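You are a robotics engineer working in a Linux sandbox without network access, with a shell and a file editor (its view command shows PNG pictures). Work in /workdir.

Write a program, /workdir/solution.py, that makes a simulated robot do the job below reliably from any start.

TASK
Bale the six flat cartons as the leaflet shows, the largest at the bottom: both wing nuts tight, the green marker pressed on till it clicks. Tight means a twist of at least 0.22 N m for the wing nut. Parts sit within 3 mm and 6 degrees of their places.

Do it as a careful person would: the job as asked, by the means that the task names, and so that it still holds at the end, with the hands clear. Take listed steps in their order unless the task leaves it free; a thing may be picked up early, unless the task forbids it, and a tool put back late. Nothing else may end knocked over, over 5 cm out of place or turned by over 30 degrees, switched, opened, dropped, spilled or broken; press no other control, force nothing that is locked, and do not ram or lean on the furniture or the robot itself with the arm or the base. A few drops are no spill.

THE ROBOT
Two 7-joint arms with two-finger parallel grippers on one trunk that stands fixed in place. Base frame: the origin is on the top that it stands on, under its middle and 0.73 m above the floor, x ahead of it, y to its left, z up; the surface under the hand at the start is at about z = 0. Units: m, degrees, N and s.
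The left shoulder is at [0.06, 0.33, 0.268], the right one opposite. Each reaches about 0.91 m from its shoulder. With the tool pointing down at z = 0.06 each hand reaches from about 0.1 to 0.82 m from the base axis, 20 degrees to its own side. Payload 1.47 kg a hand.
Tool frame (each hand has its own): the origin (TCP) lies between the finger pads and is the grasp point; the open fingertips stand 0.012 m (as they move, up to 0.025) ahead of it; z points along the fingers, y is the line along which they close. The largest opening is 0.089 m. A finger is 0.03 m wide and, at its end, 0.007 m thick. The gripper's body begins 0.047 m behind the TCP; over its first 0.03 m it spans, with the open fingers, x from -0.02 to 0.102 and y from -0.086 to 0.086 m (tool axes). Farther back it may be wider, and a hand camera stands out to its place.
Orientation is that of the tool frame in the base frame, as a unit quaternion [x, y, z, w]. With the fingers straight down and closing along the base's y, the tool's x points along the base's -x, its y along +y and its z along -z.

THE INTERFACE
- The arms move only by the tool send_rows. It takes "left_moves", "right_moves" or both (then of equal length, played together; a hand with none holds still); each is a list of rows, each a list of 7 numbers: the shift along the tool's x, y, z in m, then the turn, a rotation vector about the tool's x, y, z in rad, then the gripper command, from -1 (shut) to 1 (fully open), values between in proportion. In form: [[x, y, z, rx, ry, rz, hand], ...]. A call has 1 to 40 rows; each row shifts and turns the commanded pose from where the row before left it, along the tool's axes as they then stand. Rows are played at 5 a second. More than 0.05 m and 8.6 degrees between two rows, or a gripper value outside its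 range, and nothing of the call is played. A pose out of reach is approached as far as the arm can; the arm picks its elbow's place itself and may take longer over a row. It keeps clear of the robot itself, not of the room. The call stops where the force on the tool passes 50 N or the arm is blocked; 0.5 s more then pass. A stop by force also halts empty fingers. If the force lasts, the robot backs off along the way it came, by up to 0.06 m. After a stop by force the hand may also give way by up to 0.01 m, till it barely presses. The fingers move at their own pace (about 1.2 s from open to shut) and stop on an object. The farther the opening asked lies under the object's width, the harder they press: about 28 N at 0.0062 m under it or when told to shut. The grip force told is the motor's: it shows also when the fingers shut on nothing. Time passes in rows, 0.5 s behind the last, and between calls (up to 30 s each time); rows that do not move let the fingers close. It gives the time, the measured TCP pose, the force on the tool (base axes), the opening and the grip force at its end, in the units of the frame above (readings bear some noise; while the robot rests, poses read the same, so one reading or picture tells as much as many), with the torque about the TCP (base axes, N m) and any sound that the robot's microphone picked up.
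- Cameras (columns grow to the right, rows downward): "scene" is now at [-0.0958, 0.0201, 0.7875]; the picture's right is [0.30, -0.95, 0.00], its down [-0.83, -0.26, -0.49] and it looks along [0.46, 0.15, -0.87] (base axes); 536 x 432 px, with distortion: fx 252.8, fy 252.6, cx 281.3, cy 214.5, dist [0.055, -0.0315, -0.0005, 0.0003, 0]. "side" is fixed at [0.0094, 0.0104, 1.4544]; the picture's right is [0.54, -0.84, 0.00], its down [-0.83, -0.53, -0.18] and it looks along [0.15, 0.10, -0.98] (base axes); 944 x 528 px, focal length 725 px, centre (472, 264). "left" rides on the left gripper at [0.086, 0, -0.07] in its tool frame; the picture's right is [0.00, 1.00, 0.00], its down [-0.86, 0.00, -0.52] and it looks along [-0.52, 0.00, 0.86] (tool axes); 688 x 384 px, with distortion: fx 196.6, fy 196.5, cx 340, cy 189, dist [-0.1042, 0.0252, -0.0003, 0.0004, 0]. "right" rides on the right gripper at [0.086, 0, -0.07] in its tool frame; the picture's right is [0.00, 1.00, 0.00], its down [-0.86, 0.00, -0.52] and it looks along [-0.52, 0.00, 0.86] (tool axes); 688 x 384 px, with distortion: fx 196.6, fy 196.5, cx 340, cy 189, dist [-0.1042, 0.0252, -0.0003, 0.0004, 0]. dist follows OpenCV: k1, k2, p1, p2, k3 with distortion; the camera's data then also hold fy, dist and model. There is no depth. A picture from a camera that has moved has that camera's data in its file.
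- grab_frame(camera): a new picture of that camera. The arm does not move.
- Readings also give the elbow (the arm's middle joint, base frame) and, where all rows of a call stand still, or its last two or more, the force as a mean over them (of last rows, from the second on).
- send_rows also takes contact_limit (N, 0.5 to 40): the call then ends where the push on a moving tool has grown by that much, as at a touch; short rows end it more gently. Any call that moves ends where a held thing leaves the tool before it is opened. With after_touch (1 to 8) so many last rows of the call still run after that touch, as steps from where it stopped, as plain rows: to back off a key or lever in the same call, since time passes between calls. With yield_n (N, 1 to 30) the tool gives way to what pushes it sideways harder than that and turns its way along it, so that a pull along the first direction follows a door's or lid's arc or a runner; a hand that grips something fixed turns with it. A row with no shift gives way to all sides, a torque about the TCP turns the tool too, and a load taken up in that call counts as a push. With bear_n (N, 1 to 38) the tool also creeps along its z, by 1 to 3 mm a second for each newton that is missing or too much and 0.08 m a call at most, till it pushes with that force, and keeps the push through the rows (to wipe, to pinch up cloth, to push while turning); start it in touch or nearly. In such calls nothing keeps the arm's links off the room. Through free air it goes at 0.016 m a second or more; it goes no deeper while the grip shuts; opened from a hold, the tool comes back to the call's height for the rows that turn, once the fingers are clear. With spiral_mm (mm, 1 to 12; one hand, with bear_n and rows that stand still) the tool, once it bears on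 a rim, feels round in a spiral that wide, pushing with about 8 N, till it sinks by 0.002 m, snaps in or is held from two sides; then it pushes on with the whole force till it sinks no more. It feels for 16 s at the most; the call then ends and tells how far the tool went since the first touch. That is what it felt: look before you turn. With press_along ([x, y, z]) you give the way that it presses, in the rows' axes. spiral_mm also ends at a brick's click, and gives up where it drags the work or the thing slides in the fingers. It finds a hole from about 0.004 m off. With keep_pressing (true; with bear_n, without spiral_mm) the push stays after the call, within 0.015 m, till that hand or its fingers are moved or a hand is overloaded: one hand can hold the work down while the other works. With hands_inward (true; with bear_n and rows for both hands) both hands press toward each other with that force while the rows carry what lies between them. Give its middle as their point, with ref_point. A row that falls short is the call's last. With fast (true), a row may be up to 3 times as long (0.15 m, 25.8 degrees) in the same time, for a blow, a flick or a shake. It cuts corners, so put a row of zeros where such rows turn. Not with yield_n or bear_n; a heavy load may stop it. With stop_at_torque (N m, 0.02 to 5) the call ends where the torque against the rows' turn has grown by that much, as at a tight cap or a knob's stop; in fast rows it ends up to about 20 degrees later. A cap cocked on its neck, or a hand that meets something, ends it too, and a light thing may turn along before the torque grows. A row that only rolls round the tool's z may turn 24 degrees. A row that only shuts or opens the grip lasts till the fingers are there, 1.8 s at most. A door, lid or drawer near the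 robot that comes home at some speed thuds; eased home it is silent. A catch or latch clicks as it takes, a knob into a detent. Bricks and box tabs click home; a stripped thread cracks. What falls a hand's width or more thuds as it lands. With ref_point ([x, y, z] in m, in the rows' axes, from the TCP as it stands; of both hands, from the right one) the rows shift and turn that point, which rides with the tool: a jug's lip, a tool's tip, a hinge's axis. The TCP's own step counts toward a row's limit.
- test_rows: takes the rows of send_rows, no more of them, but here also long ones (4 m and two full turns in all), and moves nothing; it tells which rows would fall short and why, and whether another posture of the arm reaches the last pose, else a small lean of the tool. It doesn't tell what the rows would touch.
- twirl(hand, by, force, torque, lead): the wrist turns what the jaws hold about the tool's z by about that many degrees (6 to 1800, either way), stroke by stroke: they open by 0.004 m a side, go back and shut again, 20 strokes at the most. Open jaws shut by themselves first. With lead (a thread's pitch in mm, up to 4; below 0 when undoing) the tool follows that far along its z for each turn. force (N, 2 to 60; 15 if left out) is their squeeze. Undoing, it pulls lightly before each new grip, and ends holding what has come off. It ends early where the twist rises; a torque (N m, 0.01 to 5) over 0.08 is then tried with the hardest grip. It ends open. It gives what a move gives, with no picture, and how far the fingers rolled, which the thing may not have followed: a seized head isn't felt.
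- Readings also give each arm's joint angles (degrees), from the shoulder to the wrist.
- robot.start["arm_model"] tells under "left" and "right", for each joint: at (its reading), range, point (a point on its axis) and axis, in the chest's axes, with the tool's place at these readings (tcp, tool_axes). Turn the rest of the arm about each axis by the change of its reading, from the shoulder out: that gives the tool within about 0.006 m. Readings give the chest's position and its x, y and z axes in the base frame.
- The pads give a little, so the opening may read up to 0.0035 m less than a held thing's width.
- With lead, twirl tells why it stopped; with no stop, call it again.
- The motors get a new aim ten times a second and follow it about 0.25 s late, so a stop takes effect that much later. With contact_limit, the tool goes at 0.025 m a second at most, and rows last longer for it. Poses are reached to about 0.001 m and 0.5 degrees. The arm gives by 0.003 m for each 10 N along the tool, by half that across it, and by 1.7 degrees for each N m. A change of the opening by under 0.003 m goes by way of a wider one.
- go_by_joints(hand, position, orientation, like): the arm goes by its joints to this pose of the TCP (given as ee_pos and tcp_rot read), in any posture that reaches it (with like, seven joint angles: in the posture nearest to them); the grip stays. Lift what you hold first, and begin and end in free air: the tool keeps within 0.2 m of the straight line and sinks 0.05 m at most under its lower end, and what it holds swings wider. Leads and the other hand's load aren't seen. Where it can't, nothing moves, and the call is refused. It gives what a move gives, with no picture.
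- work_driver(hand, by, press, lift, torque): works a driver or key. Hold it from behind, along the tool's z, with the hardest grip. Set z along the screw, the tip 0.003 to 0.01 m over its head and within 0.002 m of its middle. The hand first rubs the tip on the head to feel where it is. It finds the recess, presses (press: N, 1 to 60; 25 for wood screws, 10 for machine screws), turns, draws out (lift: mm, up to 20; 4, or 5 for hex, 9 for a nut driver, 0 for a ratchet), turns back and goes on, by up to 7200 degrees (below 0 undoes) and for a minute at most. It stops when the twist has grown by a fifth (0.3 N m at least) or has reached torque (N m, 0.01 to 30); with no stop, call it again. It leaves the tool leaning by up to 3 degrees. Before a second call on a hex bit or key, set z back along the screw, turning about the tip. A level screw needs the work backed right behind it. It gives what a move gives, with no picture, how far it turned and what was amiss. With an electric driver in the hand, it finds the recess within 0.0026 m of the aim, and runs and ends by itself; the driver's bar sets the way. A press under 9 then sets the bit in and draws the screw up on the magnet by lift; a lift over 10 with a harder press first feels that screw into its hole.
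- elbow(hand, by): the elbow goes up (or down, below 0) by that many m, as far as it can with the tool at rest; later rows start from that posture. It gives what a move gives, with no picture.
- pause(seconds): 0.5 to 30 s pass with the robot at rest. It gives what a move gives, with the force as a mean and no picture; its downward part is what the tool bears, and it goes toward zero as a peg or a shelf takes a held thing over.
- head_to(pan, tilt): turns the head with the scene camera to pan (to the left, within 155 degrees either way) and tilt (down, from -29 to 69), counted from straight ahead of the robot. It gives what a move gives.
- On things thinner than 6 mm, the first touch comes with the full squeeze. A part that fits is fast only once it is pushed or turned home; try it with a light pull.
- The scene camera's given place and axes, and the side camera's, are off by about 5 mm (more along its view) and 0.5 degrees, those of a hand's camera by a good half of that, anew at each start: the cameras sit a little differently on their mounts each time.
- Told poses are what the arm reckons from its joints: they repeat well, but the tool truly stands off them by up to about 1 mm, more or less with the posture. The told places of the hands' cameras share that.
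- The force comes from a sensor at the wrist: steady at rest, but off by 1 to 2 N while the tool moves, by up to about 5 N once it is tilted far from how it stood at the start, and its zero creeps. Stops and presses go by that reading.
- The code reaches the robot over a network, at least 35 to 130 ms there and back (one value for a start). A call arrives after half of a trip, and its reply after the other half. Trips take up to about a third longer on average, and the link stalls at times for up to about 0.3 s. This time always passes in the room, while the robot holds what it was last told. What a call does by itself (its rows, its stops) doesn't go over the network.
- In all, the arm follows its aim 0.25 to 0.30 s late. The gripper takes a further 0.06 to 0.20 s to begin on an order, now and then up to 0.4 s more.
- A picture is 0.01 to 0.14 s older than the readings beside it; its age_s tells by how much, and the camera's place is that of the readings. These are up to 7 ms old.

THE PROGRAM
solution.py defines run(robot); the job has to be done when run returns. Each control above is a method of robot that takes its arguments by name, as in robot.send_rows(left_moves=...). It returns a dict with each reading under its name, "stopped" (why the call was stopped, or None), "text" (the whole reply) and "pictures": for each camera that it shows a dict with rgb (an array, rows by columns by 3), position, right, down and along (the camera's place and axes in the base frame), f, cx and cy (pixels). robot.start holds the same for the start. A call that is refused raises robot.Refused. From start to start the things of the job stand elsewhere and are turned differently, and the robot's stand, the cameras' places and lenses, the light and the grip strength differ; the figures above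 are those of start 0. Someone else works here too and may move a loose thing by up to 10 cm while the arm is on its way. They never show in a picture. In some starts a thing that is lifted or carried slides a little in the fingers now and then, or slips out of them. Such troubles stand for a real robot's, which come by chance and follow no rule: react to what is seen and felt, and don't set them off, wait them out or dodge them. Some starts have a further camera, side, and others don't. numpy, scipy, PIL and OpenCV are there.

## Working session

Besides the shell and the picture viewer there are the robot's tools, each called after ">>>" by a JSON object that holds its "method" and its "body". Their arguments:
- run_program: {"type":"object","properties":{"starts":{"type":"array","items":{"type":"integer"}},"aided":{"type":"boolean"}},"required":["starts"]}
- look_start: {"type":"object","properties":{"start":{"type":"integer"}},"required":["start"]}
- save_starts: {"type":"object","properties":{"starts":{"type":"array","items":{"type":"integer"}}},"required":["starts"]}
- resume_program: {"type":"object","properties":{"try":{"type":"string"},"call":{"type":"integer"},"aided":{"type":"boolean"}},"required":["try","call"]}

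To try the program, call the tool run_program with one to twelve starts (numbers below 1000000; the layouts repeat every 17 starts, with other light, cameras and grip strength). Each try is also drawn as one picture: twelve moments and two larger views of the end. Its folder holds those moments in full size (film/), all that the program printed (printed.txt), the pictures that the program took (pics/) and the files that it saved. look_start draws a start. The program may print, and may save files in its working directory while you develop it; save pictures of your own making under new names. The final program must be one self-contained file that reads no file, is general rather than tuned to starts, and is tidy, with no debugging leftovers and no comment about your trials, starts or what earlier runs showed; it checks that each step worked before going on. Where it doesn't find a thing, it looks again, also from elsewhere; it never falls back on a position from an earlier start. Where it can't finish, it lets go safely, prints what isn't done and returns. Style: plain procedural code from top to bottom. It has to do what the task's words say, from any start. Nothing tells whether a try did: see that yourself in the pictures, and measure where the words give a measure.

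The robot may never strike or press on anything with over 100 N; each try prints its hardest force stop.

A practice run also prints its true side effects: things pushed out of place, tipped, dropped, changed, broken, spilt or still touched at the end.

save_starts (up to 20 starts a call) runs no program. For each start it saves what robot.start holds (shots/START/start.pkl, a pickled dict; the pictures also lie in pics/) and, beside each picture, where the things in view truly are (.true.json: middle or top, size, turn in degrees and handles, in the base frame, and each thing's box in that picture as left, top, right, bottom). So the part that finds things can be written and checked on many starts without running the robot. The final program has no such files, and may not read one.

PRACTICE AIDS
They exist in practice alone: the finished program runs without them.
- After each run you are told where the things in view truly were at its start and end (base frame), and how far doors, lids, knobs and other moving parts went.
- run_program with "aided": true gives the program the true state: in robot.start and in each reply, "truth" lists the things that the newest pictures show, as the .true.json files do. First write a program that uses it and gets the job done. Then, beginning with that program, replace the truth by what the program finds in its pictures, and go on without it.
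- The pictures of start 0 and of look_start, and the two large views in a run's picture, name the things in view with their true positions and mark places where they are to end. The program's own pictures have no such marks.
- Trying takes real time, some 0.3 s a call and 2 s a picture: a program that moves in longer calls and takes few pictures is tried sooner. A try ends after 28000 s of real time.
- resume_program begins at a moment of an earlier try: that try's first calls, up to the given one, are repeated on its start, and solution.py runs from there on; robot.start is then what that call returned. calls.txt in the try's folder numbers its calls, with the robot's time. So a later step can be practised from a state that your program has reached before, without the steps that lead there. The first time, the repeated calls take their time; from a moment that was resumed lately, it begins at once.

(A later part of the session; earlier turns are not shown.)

```bash
cd /workdir && cat dev/build.sh && cat src/1_head.py && cat src/2_motion.py
```

```text
#!/bin/bash
# build.sh [final|dev|stub] [extra.py]
cd /workdir; cat src/*.py > solution.py
[ "$1" = final ] && exit
python - "$@" <<'PY'
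import sys
w=open('dev/wrap.py').read()
if sys.argv[1]=='stub': w=w.replace('#STUBS',open('dev/stubs.py').read())
if len(sys.argv)>2: w+=open(sys.argv[2]).read()
open('solution.py','a').write(w)
PY
python -c "import ast;ast.parse(open('solution.py').read())"
"""Bale six flat cartons: posts, cartons from large to small, press bar, wing nuts, marker.

Lengths are in m, angles in degrees. A spot is a pose of a hand's TCP, written as
[x, y, z, yaw, lean about x, lean about y], with x and y turned by the yaw. With all three
angles 0 the fingers point straight down and close along the base's y.
"""
from types import SimpleNamespace

import cv2
import numpy as np
from scipy import ndimage
from scipy.optimize import least_squares
from scipy.spatial.transform import Rotation

# The parts. Places on the board are counted from its middle, with y along the studs.
BOARD_SIZE, BOARD_TOP = (0.24, 0.29), 0.020
HOLES = np.array([[0.102, 0.06], [0.102, -0.06], [-0.102, 0.06], [-0.102, -0.06]])
HOLE_RADIUS = 0.0085
STUDS, STUD_TOP = np.array([[0.0, -0.12], [0.0, 0.12]]), 0.100
POST_RADIUS, POST_FOOT, POST_TOP = 0.008, 0.003, 0.083
CARTONS = {'large': (0.18, 0.22), 'medium': (0.155, 0.19), 'small': (0.13, 0.16)}
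CARTON_THICK, RACK_FLOOR = 0.0069, 0.008
STACK_TOP = BOARD_TOP + 6 * CARTON_THICK
BAR_SIZE, BAR_THICK, PIN_TOP = (0.27, 0.032), 0.016, 0.028
BAR_TOP = STACK_TOP + BAR_THICK
HUB_RADIUS, HUB_TOP, WING_SPAN, NUT_TOP, PITCH = 0.0095, 0.012, 0.046, 0.023, 0.00125
MARKER_RADIUS, MARKER_TOP = 0.014, 0.018
# Length, width, foot and top of each loose thing as it waits on the table.
SIZES = {'board': (*BOARD_SIZE, 0, BOARD_TOP), 'post': (2 * POST_RADIUS, 2 * POST_RADIUS, POST_FOOT, POST_TOP), 'bar': (*BAR_SIZE, 0, BAR_THICK),
         'nut': (WING_SPAN, 2 * HUB_RADIUS, 0, NUT_TOP), 'marker': (2 * MARKER_RADIUS, 2 * MARKER_RADIUS, 0, MARKER_TOP),
         **{kind: (long, CARTON_THICK, RACK_FLOOR, RACK_FLOOR + short) for kind, (short, long) in CARTONS.items()}}
LEAFLET_WIDTH, LEAFLET_LEAN, LEAFLET_DEPTH, LEAFLET_TOP = 0.42, 0.17, 0.193, 0.265
TIGHT = 0.5  # N m, well over the 0.22 that is asked for

# Colours, as log(red / green) and log(blue / green), less those of the table.
TINTS = {'wood': (0.14, -0.14), 'kraft': (0.18, -0.28), 'grey': (-0.06, 0.11), 'yellow': (0.17, -0.75),
         'green': (-0.58, -0.24), 'blue': (-0.43, 0.53), 'red': (0.7, -0.04)}
COLOURS = {'board': 'wood', 'leaflet': 'grey', 'post': 'yellow', 'bar': 'blue', 'nut': 'grey', 'marker': 'green',
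           'large': 'kraft', 'medium': 'grey', 'small': 'red'}
# How many there are of each thing, and the least contrast of an outline that counts as one.
WANTED = {'board': (1, 0.2), 'leaflet': (1, 0.1), 'post': (4, 0.22), 'bar': (1, 0.28), 'nut': (2, 0.2), 'marker': (1, 0.35),
          'large': (2, 0.1), 'medium': (2, 0.1), 'small': (2, 0.1)}
CELL = 0.002

# The robot.
HANDS = ('right', 'left')
SHOULDER = {'left': np.array([0.06, 0.33, 0.268]), 'right': np.array([0.06, -0.33, 0.268])}
PARK = {'left': np.array([0.24, 0.57]), 'right': np.array([0.24, -0.57])}
DOWN = np.diag([-1.0, 1.0, -1.0])
OPEN = 0.0888
HIGH = 0.33  # a hand at this height is over everything on the table

bot = SimpleNamespace(robot=None, reading=None, busy=None, aim={}, width={}, load={}, offset={}, mount={}, cast={}, sounds=[])
job = SimpleNamespace(board=None, blocks={}, loose={}, done=[])


class Trouble(Exception):
    """A step did not work out."""


class Slipped(Trouble):
    """What the hand carried has left the fingers."""


# ---------------------------------------------------------------- poses and moves

def wrap(angle, period=360.0):
    return (angle + period / 2) % period - period / 2


def heading(yaw):
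    return np.array([np.cos(np.radians(yaw)), np.sin(np.radians(yaw))])


def yaw_of(vector):
    return np.degrees(np.arctan2(vector[1], vector[0]))


def turned(points, yaw):
    c, s = heading(yaw)
    return np.asarray(points, float) @ np.array([[c, s], [-s, c]])


def at_level(xy, z):
    xy = np.asarray(xy, float)
    return np.concatenate([xy, np.broadcast_to(z, xy.shape[:-1])[..., None]], -1)


def on_board(points):
    return job.board[:2] + turned(points, job.board[2])


def spot(xy, z, yaw, lean=(0.0, 0.0)):
    return np.array([xy[0], xy[1], z, yaw, lean[0], lean[1]], float)


def shifted(place, by):
    return place + np.r_[by, np.zeros(6 - len(by))]


def at_height(place, z):
    return shifted(place, [0, 0, z - place[2]])


def axes_of(place):
    """The tool's axes at a spot, as columns."""
    lean = Rotation.from_rotvec([place[4], place[5], 0], degrees=True)
    return (Rotation.from_euler('z', place[3], degrees=True) * lean).as_matrix() @ DOWN


def measured(hand):
    """The spot where the hand is, by the newest reading."""
    axes = Rotation.from_quat(bot.reading[hand + '_tcp_rot']).as_matrix()
    lean = np.cross([0, 0, -1], axes[:, 2]) / np.sinc(np.arccos(np.clip(-axes[2, 2], -1, 1)) / np.pi)
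    yaw = yaw_of(Rotation.from_rotvec(-lean).as_matrix() @ axes @ DOWN[0])
    return np.r_[bot.reading[hand + '_ee_pos'] - bot.offset[hand], yaw, turned(np.degrees(lean[:2]), -yaw)]


def bearing(hand, xy):
    return yaw_of(np.asarray(xy)[:2] - SHOULDER[hand][:2])


def radius_of(hand, xy):
    return np.linalg.norm(np.asarray(xy)[:2] - SHOULDER[hand][:2])


def within_reach(hand, xy, low=0.25, high=0.62):
    return SHOULDER[hand][:2] + np.clip(radius_of(hand, xy), low, high) * heading(bearing(hand, xy))


def roll_of(hand, place):
    """The wrist's roll at a spot, from 0 to 360; the wrist cannot pass through either end."""
    return (place[3] - bearing(hand, place)) % 360


def tip_reach(width):
    """How far the fingertips stand ahead of the TCP at this opening."""
    return np.sqrt(0.055 ** 2 - (width / 2 - 0.0089) ** 2) - 0.030


def opening(hand):
    return bot.reading[hand + '_opening']


def note(reply):
    bot.reading = reply
    bot.sounds += [line for line in reply['text'].split('\n') if line.startswith('heard')]


def play(hand, path, **options):
    """Send a path of (spot, opening) as rows. Returns why it was stopped, or None."""
    for first in range(0, len(path), 40):
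        last, rows = bot.aim[hand], []
        for place, width in path[first:first + 40]:
            axes = axes_of(last)
            turn = Rotation.from_matrix(axes.T @ axes_of(place)).as_rotvec()
            rows.append([*map(float, (place[:3] - last[:3]) @ axes), *map(float, turn),
                         float(np.clip(2 * width / OPEN - 1, -1, 1))])
            last, bot.width[hand] = place, width
        note(bot.robot.send_rows(**{hand + '_moves': rows}, **options))
        stopped = bot.reading['stopped']
        miss = measured(hand) - last
        miss[3] = wrap(miss[3])
        # Rows count from the commanded pose, which the readings show only with some scatter.
        lost = stopped or 'bear_n' in options or np.linalg.norm(miss[:3]) > 0.003 or np.abs(miss[3:]).max() > 2
        bot.aim[hand] = last + miss * (1.0 if lost else 0.4)
        if stopped and 'left the tool' in stopped:
            raise Slipped('it slipped out of the fingers')
        if stopped:
            return stopped
    return None


def line(hand, start, goal, step=0.04):
    """Spots a row apart on a line that bends round the arm's foot and keeps the wrist within its range."""
    count = max(1, int(np.ceil(np.linalg.norm(goal[:3] - start[:3]) / step - 1e-6)))
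    inner = min(radius_of(hand, start), radius_of(hand, goal), 0.25)
    while True:
        spots = np.linspace(start, goal, count + 1)
        spots[:, :2] = [within_reach(hand, place, inner, 1.0) for place in spots]
        rolls = np.linspace(roll_of(hand, start), roll_of(hand, goal), count + 1)
        spots[:, 3] = rolls + [bearing(hand, place) for place in spots]
        rows = np.diff(spots, axis=0)
        if np.linalg.norm(wrap(rows[:, 3:]), axis=1).max() < 8 and np.linalg.norm(rows[:, :3], axis=1).max() < 0.048:
            return list(spots[1:])
        count += 1


def move(hand, goal, width=None, step=0.04, **options):
    width = bot.width[hand] if width is None else width
    return play(hand, [(place, width) for place in line(hand, bot.aim[hand], goal, step)], **options)


def feel(hand, goal, force):
    """Go slowly toward a spot; True if something stopped the hand on the way."""
    return move(hand, goal, step=0.004, contact_limit=force) is not None


def rise(hand, z, step=0.04):
    if bot.aim[hand][2] < z:
        move(hand, at_height(bot.aim[hand], z), step=step)


def grip(hand, width):
    play(hand, [(bot.aim[hand], width)])
    return opening(hand)


def roll(hand, by, sink=0.0, rest=0, **options):
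    """Turn the hand about the vertical, anticlockwise from above, and then rest for some rows."""
    count = int(np.ceil(abs(by) / 20))
    path = [(shifted(bot.aim[hand], [0, 0, -sink * i / count, by * i / count]), bot.width[hand])
            for i in range(1, count + 1)]
    return play(hand, path + path[-1:] * rest, **options)


def press(hand, force, **options):
    """Bear straight down with a force."""
    down = [*map(float, -axes_of(bot.aim[hand])[2])]
    return play(hand, [(bot.aim[hand], bot.width[hand])] * 5, bear_n=force, press_along=down, **options)


# ---------------------------------------------------------------- keeping clear

def block(xy, yaw, size, top):
    """An obstacle: a box that stands on the table."""
    return np.array([xy[0], xy[1], yaw, size[0], size[1], top])


def box_points(x, y, z, gap=0.016):
    ticks = [np.linspace(low, high, int(abs(high - low) / gap) + 2) for low, high in (x, y, z)]
    return np.stack(np.meshgrid(*ticks), -1).reshape(-1, 3)


def body(size, place):
    """Points on the sides of an upright box, or of a cylinder if it is as wide as it is long."""
    length, width, foot, top = size
    if length == width:
        rim = heading(np.arange(0, 360, 15)).T * width / 2
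    else:
        rim = box_points((-length / 2, length / 2), (-width / 2, width / 2), (0, 0))[::2, :2]
    heights = np.linspace(foot, top, int((top - foot) / 0.025) + 2)
    return np.vstack([at_level(place[:2] + turned(rim, place[2]), z) for z in heights])


def gripper_parts(width):
    """Points that fill the two fingers, the body, the camera and the wrist, in the tool's frame."""
    tip, inner, knuckle = tip_reach(width), width / 2, 0.054 + 0.4 * width
    finger = np.vstack([box_points((-0.015, 0.015), (inner, inner + 0.007), (tip - 0.012, tip)),
                        box_points((-0.015, 0.015), (inner, inner + 0.013), (tip - 0.04, tip - 0.012)),
                        box_points((-0.015, 0.015), (inner, (inner + knuckle) / 2), (tip - 0.06, tip - 0.045)),
                        box_points((-0.015, 0.015), (inner, knuckle), (tip - 0.09, tip - 0.064))])
    return [finger, finger * [1, -1, 1], box_points((-0.03, 0.03), (-0.053, 0.053), (-0.08, -0.047)),
            box_points((0.04, 0.11), (-0.02, 0.02), (-0.095, -0.047), 0.024),
            box_points((-0.06, 0.04), (-0.053, 0.053), (-0.15, -0.08), 0.04),
            box_points((-0.045, 0.045), (-0.045, 0.045), (-0.32, -0.17), 0.05)]


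def hand_points(hand, width):
    return np.vstack(gripper_parts(width) + ([bot.load[hand]] if hand in bot.load else []))


def wrist_of(hand, place):
    along = axes_of(place)[:, 2]
    back = place[:3] - 0.246 * along
    inward = np.r_[SHOULDER[hand][:2] - back[:2], 0]
    inward -= along * (inward @ along)
    return back + 0.076 * inward / np.linalg.norm(inward)


def strain(hand, place):
    """How near a spot is to the limits of the arm: under 1 it is within them."""
    stretch = np.linalg.norm(wrist_of(hand, place) - SHOULDER[hand])
    return max(abs(stretch - 0.395) / 0.25, abs(roll_of(hand, place) - 180) / 166, 0.205 / radius_of(hand, place))


def clearance(spots, points, skip=()):
    """The least distance from these points of a hand, at any of the spots, to an obstacle."""
    cloud = np.vstack([points @ axes_of(place).T + place[:3] for place in spots])
    least = 1.0
    for name, blocks in job.blocks.items():
        for x, y, yaw, length, width, top in ([] if name in skip else blocks):
            near = cloud[cloud[:, 2] < top + 0.05]
            if len(near):
                aside = np.maximum(np.abs(turned(near[:, :2] - [x, y], -yaw)) - [length / 2, width / 2], 0)
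                least = min(least, np.hypot(np.hypot(*aside.T), np.maximum(near[:, 2] - top, 0)).min())
    return least


def merit(hand, spots, width, skip=()):
    worst = max(strain(hand, place) for place in spots)
    room = clearance(spots, hand_points(hand, width), skip) if worst < 1 else 0
    if room <= 0:
        return -np.inf
    return min(room / 0.015, 1) - max(worst - 0.75, 0) - 0.1 * worst - 0.02 * abs(spots[0][5]) + 0.1 * (hand == bot.busy)


def choose(options, skip=()):
    """Of options (hand, spots, opening), the one with the most room around it and the least strain."""
    scores = [merit(*option, skip) for option in options]
    if max(scores, default=-np.inf) == -np.inf:
        raise Trouble('no hand can get there')
    return options[np.argmax(scores)]


def raised(hand, place, z):
    """The spot lifted toward a height, as far as the arm reaches."""
    while z > place[2] and strain(hand, at_height(place, z)) > max(0.98, strain(hand, place)):
        z -= 0.01
    return at_height(place, max(z, place[2]))


def way(hand, start, goal, points):
    """Spots from start to goal: up, across as low as is clear, and down."""
    wanted = np.clip(0.9 * clearance([start, goal], points), 0.003, 0.018)
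    best, best_room = None, 0.0
    for z in np.arange(min(start[2], goal[2]), HIGH + 0.07, 0.03):
        up, down = raised(hand, start, z), raised(hand, goal, z)
        middle = (up + down) / 2
        middle[:2] = within_reach(hand, middle, min(radius_of(hand, up), radius_of(hand, down), 0.25), 1.0)
        for share in (0.5, 0, 1):
            middle[3] = bearing(hand, middle) + roll_of(hand, start) * (1 - share) + roll_of(hand, goal) * share
            across = line(hand, up, raised(hand, middle, z)) + line(hand, raised(hand, middle, z), down)
            room = clearance(across, points)
            if room > best_room:
                best, best_room = line(hand, start, up) + across + line(hand, down, goal), room
            if room >= wanted:
                return best
    if best is None:
        raise Trouble('there is no clear way')
    return best


def travel(hand, goal, width=None):
    """Go to a spot in free air."""
    if width is not None and width < opening(hand) - 0.015:
        grip(hand, width)
    width = bot.width[hand] if width is None else width
    path = [(place, width) for place in way(hand, bot.aim[hand], goal, hand_points(hand, max(width, opening(hand))))]
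    if play(hand, path) or np.linalg.norm(measured(hand)[:3] - goal[:3]) > 0.01:
        raise Trouble('the arm was held up on its way')
    if bot.reading[hand + '_elbow'][2] < 0.5 and abs(bot.reading[hand + '_joint angles'][2]) > 35:
        note(bot.robot.elbow(hand=hand, by=0.1))


def raise_elbow(hand, goal):
    """Go to a high spot in the posture with the elbow over the shoulder."""
    side = 1 if hand == 'right' else -1
    like = [side * bearing(hand, goal), -25, 0, 125, 0, 80, side * (180 - roll_of(hand, goal))]
    note(bot.robot.go_by_joints(hand=hand, position=[*map(float, goal[:3] + bot.offset[hand])], like=[*map(float, like)],
                                orientation=[*map(float, Rotation.from_matrix(axes_of(goal)).as_quat())]))
    bot.aim[hand] = measured(hand)


def park(hand):
    if np.linalg.norm(bot.aim[hand][:2] - PARK[hand]) > 0.02:
        travel(hand, spot(PARK[hand], HIGH, bearing(hand, PARK[hand]) + np.clip(roll_of(hand, bot.aim[hand]), 120, 240)))


def use(hand):
    """Get the other hand out of this one's way."""
    park('left' if hand == 'right' else 'right')
    bot.busy = hand
```

```bash
cd /workdir && cat src/3_vision.py
```

```text
# ---------------------------------------------------------------- pictures

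def look(hand):
    """A picture from a hand at rest."""
    note(bot.robot.pause(seconds=0.5))
    return prepare(SimpleNamespace(hand=hand, place=measured(hand), opening=opening(hand),
                                   **bot.robot.grab_frame(camera=hand)['pictures'][hand]))


def prepare(view):
    """Add to a view its brightness and tint, as logarithms, and the pixels that the gripper leaves free."""
    red, green, blue = np.log(cv2.GaussianBlur(view.rgb.astype(np.float32), (0, 0), 0.8) + 5).transpose(2, 0, 1)
    view.light, view.tint, view.shades = (red + green + blue) / 3, np.dstack([red - green, blue - green]), {}
    view.free = np.pad(np.ones(np.subtract(red.shape, 4), np.float32), 2)
    for part in gripper_parts(view.opening)[:3]:
        pixels = project(view, part @ axes_of(view.place).T + view.place[:3])
        cv2.fillConvexPoly(view.free, cv2.convexHull(pixels.round().astype(np.int32)), 0)
    return view


def camera_of(view):
    """The camera's place and axes, corrected for the way it sits on its mount."""
    axes = np.array([view.right, view.down, view.along], float).T
    mount = bot.mount[view.hand]
    return view.position + axes @ mount[:3] - bot.offset[view.hand], axes @ Rotation.from_rotvec(mount[3:]).as_matrix()


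def slopes(view, points):
    """The rays to points, as a camera without distortion would show them."""
    origin, axes = camera_of(view)
    local = (np.asarray(points, float) - origin) @ axes
    return np.clip(local[..., :2] / np.maximum(local[..., 2:], 1e-3), -2.5, 2.5)


def pixels_of(view, rays):
    x, y = rays[..., 0], rays[..., 1]
    k1, k2, p1, p2, k3 = getattr(view, 'dist', np.zeros(5))
    r2 = x * x + y * y
    gain = 1 + r2 * (k1 + r2 * (k2 + r2 * k3))
    x, y = x * gain + 2 * p1 * x * y + p2 * (r2 + 2 * x * x), y * gain + p1 * (r2 + 2 * y * y) + 2 * p2 * x * y
    return np.stack([view.f * x + view.cx, getattr(view, 'fy', view.f) * y + view.cy], -1)


def project(view, points):
    """The pixels (column, row) at which points show."""
    return pixels_of(view, slopes(view, points))


def sample(image, pixels):
    return ndimage.map_coordinates(image, [pixels[..., 1], pixels[..., 0]], order=1)


def grid(xs, ys):
    return np.stack(np.meshgrid(xs, ys, indexing='ij'), -1)


def balance(views):
    """Learn each camera's colour cast from the strip of bare table in front of the robot."""
    strip = at_level(grid(np.arange(0.07, 0.145, 0.005), np.arange(-0.24, 0.24, 0.005)).reshape(-1, 2), 0)
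    for hand in HANDS:
        tints = []
        for view in views:
            pixels = project(view, strip)
            columns, rows = pixels[sample(view.free, pixels) > 0.99].astype(int).T
            tints += [view.tint[rows, columns]] if view.hand == hand else []
        bot.cast[hand] = np.median(np.vstack(tints), 0)


def shade(view, colour):
    """How much each pixel looks like a colour: about 1 where it does, and about 0 on the table."""
    if colour not in view.shades:
        tint = view.tint - bot.cast[view.hand]
        if colour == 'hole':
            image = -view.light - 1.5 * (tint[..., 1] - tint[..., 0]).clip(0, 0.25)
        elif colour == 'table':
            image = np.exp(-(tint ** 2).sum(-1) / 0.1 ** 2)
        else:
            aim = np.array(TINTS[colour])
            share = tint @ aim / (aim @ aim)
            astray = np.linalg.norm(tint - share.clip(-1, 1.7)[..., None] * aim, axis=-1)
            image = share.clip(-0.5, 1.2) * np.exp(-(astray / (0.07 + 0.3 * np.linalg.norm(aim))) ** 4)
            if colour == 'grey':
                image *= (view.light - np.median(view.light) + 1.1).clip(0, 0.4) / 0.4
        view.shades[colour] = image.astype(np.float32)
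    return view.shades[colour]


# ---------------------------------------------------------------- finding things

def disc(xy, radius, z):
    return at_level(xy[:2] + radius * heading(np.arange(0, 360, 15)).T, z)


def looks(kind, place, lift=0.0):
    """What shows of a thing: convex patches, as (points, colour, weight)."""
    def here(points):
        return at_level(place[:2] + turned(np.array(points)[:, :2], place[2]), np.array(points)[:, 2] + lift)

    if kind == 'hole':
        return [(disc(place, HOLE_RADIUS, BOARD_TOP), 'hole', 1)]
    if kind == 'leaflet':
        return [(here([(0.3 * k * LEAFLET_LEAN, side * LEAFLET_WIDTH / 2, 0.3 * k * LEAFLET_TOP)
                       for k in (0, 1) for side in (1, -1)]), 'grey', 1)]
    if kind == 'nut':
        wings = [here([(end * r, side * 0.002, z) for r, z in ((0.009, 0.014), (0.021, NUT_TOP)) for side in (1, -1)])
                 for end in (1, -1)]
        return [(disc(place, 0.004, HUB_TOP + lift), 'hole', 2), (disc(place, HUB_RADIUS, HUB_TOP + lift), 'grey', 1),
                *[(wing, 'grey', 1) for wing in wings]]
    length, width, foot, top = SIZES[kind]
    foot = {'post': BOARD_TOP if lift == 0 else foot}.get(kind, max(foot, top - 0.02))
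    patches = [(body((length, width, foot + lift, top + lift), place), COLOURS[kind], 1)]
    if kind == 'bar':
        patches += [(disc(place[:2] + end * STUDS[1, 1] * heading(place[2]), 0.005, top + lift), 'blue', -1) for end in (1, -1)]
    return patches


def contrast(views, patches):
    """How well the outlines of patches lie on edges of their colours in the views."""
    total, count = 0.0, 10.0
    for view in views:
        for points, colour, weight in patches:
            hull = cv2.convexHull(slopes(view, points).astype(np.float32))[:, 0]
            hull = np.vstack([hull, hull[:1]])
            along = np.r_[0, np.linalg.norm(np.diff(hull, axis=0), axis=1).cumsum()]
            ticks = np.linspace(0, along[-1], int(np.clip(along[-1] * view.f, 16, 400)))
            rim = pixels_of(view, np.c_[np.interp(ticks, along, hull[:, 0]), np.interp(ticks, along, hull[:, 1])])
            rim, step = (rim[1:] + rim[:-1]) / 2, np.diff(rim, axis=0)
            length = np.linalg.norm(step, axis=1) + 1e-9
            inward = 1.2 * step[:, ::-1] * [-1, 1] / length[:, None]
            inner, outer = sample(shade(view, colour), np.array([rim + inward, rim - inward]))
            seen = length * (sample(view.free, rim) > 0.99)
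            total, count = total + weight * seen @ (inner - outer), count + seen.sum()
    return total / count


def settle(views, kind, place, span, lift=0.0, turn=True):
    """Shift and turn a thing till its outline fits the views best. Returns its place and the contrast there."""
    def score(trial):
        return contrast(views, looks(kind, trial, lift))

    ticks = np.linspace(-span, span, 2 * int(span / 0.002) + 1)
    place = max((place + [x, y, 0] for x in ticks for y in ticks), key=score)
    degrees = {'nut': 4000, 'marker': 0, 'post': 0, 'hole': 0}.get(kind, 400) * turn
    if kind == 'nut' and turn:
        place = max((place + [0, 0, yaw] for yaw in range(-90, 90, 6)), key=score)
    moves = np.array([[1, 0, 0], [0, 1, 0], [1, 1, 0], [1, -1, 0], [0, 0, degrees]][:5 if degrees else 4])
    best = score(place)
    for step in (0.002, 0.001, 0.0005, 0.00025):
        for _ in range(8):
            trials = place + step * np.vstack([moves, -moves])
            scores = [score(trial) for trial in trials]
            if max(scores) <= best:
                break
            place, best = trials[np.argmax(scores)], max(scores)
    return place, best


def from_above(views, colour, cells, z):
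    """A colour's shade on a level, from all the views that show it, the steepest counting most."""
    total, weights = 0.0, 1e-6
    for view in views:
        pixels = project(view, at_level(cells, z))
        aside = np.linalg.norm(cells - view.position[:2], axis=-1) / (view.position[2] - z)
        weight = sample(view.free, pixels) * np.exp(-(aside / 0.6) ** 2)
        total, weights = total + weight * sample(shade(view, colour), pixels), weights + weight
    return (total / weights).astype(np.float32)


def inside(offsets, yaw, size, margin=0.0):
    """Which offsets from a thing's middle lie within its footprint."""
    if size[0] == size[1]:
        return np.linalg.norm(offsets, axis=-1) < size[0] / 2 + margin
    return (np.abs(turned(offsets, -yaw)) < np.array(size[:2]) / 2 + margin).all(-1)


def candidates(views, kind, cells, count):
    """The places on the open table where it looks most as if a thing of this kind were there."""
    size = {'nut': (0.019, 0.019, 0, HUB_TOP), 'leaflet': (0.04, LEAFLET_WIDTH, 0, 0.005)}.get(kind) or SIZES[kind]
    image = from_above(views, COLOURS[kind], cells, size[3])
    ticks = CELL * np.arange(-int(max(size[:2]) / 2 / CELL) - 12, int(max(size[:2]) / 2 / CELL) + 13)
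    yaws = [0] if size[0] == size[1] else np.arange(-90, 90, 3) if kind == 'bar' else np.arange(-21, 22, 1.5)
    scores = []
    for yaw in yaws:
        core, around = inside(grid(ticks, ticks), yaw, size), inside(grid(ticks, ticks), yaw, size, 0.012)
        scores.append(cv2.filter2D(image, -1, core / core.sum() - (around & ~core) / (around & ~core).sum(),
                                   borderType=cv2.BORDER_CONSTANT))
    score, found = np.max(scores, 0), []
    for name in ('wall', 'robot', 'leaflet', 'board') + (('holder', 'rack') if kind == 'nut' else ()):
        for x, y, yaw, length, width, _ in job.blocks.get(name, []):
            score[inside(cells - [x, y], yaw, (length, width + 1e-6), 0.05 if name == 'wall' else 0.005)] = -1
    for _ in range(count):
        at = np.unravel_index(score.argmax(), score.shape)
        yaw = yaws[np.argmax([each[at] for each in scores])]
        found.append(np.r_[cells[at] - (0.02 * heading(yaw) if kind == 'leaflet' else 0), yaw])
        score[inside(cells - cells[at], yaw, size, 0.016)] = -1
    return found


def find(views, kind, around=None):
    """The places of the things of a kind that the views show, the plainest first."""
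    if around is None:
        cells = grid(np.arange(0, 0.8, CELL), np.arange(-0.55, 0.8, CELL))
    else:
        cells = around[:2] + grid(*[np.arange(-0.17, 0.17, CELL)] * 2)
    count, least = WANTED[kind]
    found = []
    for place, score in sorted((settle(views, kind, place, 0.008) for place in candidates(views, kind, cells, 2 * count + 1)),
                               key=lambda fit: -fit[1]):
        if score > least and not any(inside(place[:2] - other[:2], other[2], SIZES[kind], 0.012) for other in found[:kind in SIZES and 9]):
            found.append(place)
    return found[:count]


def fit_mount(hand, views):
    """Work out from the board's holes how the camera sits on the hand. Returns the board's place, as this hand sees it."""
    sightings = []
    for view in views:
        for hole in HOLES:
            place, score = settle([view], 'hole', np.r_[on_board(hole), 0], 0.012)
            if score > 0.12:
                sightings.append((view, hole, project(view, at_level(place[:2], BOARD_TOP))))

    def misses(values):
        bot.mount[hand] = values[:6]
        return np.concatenate([values[:6] / np.repeat([0.015, 0.04], 3)] + [
            project(view, at_level(values[6:8] + turned(hole, values[8]), BOARD_TOP)) - pixel for view, hole, pixel in sightings])

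    result = least_squares(misses, np.r_[np.zeros(6), job.board], x_scale=[0.001] * 8 + [0.1], loss='cauchy', f_scale=0.7)
    bot.fit = np.linalg.norm(misses(result.x)[6:].reshape(-1, 2), axis=1)
    if np.sum(np.linalg.norm(misses(result.x)[6:].reshape(-1, 2), axis=1) < 1.2) < 8:
        raise Trouble('the holes of the board cannot be made out')
    return result.x[6:]
```

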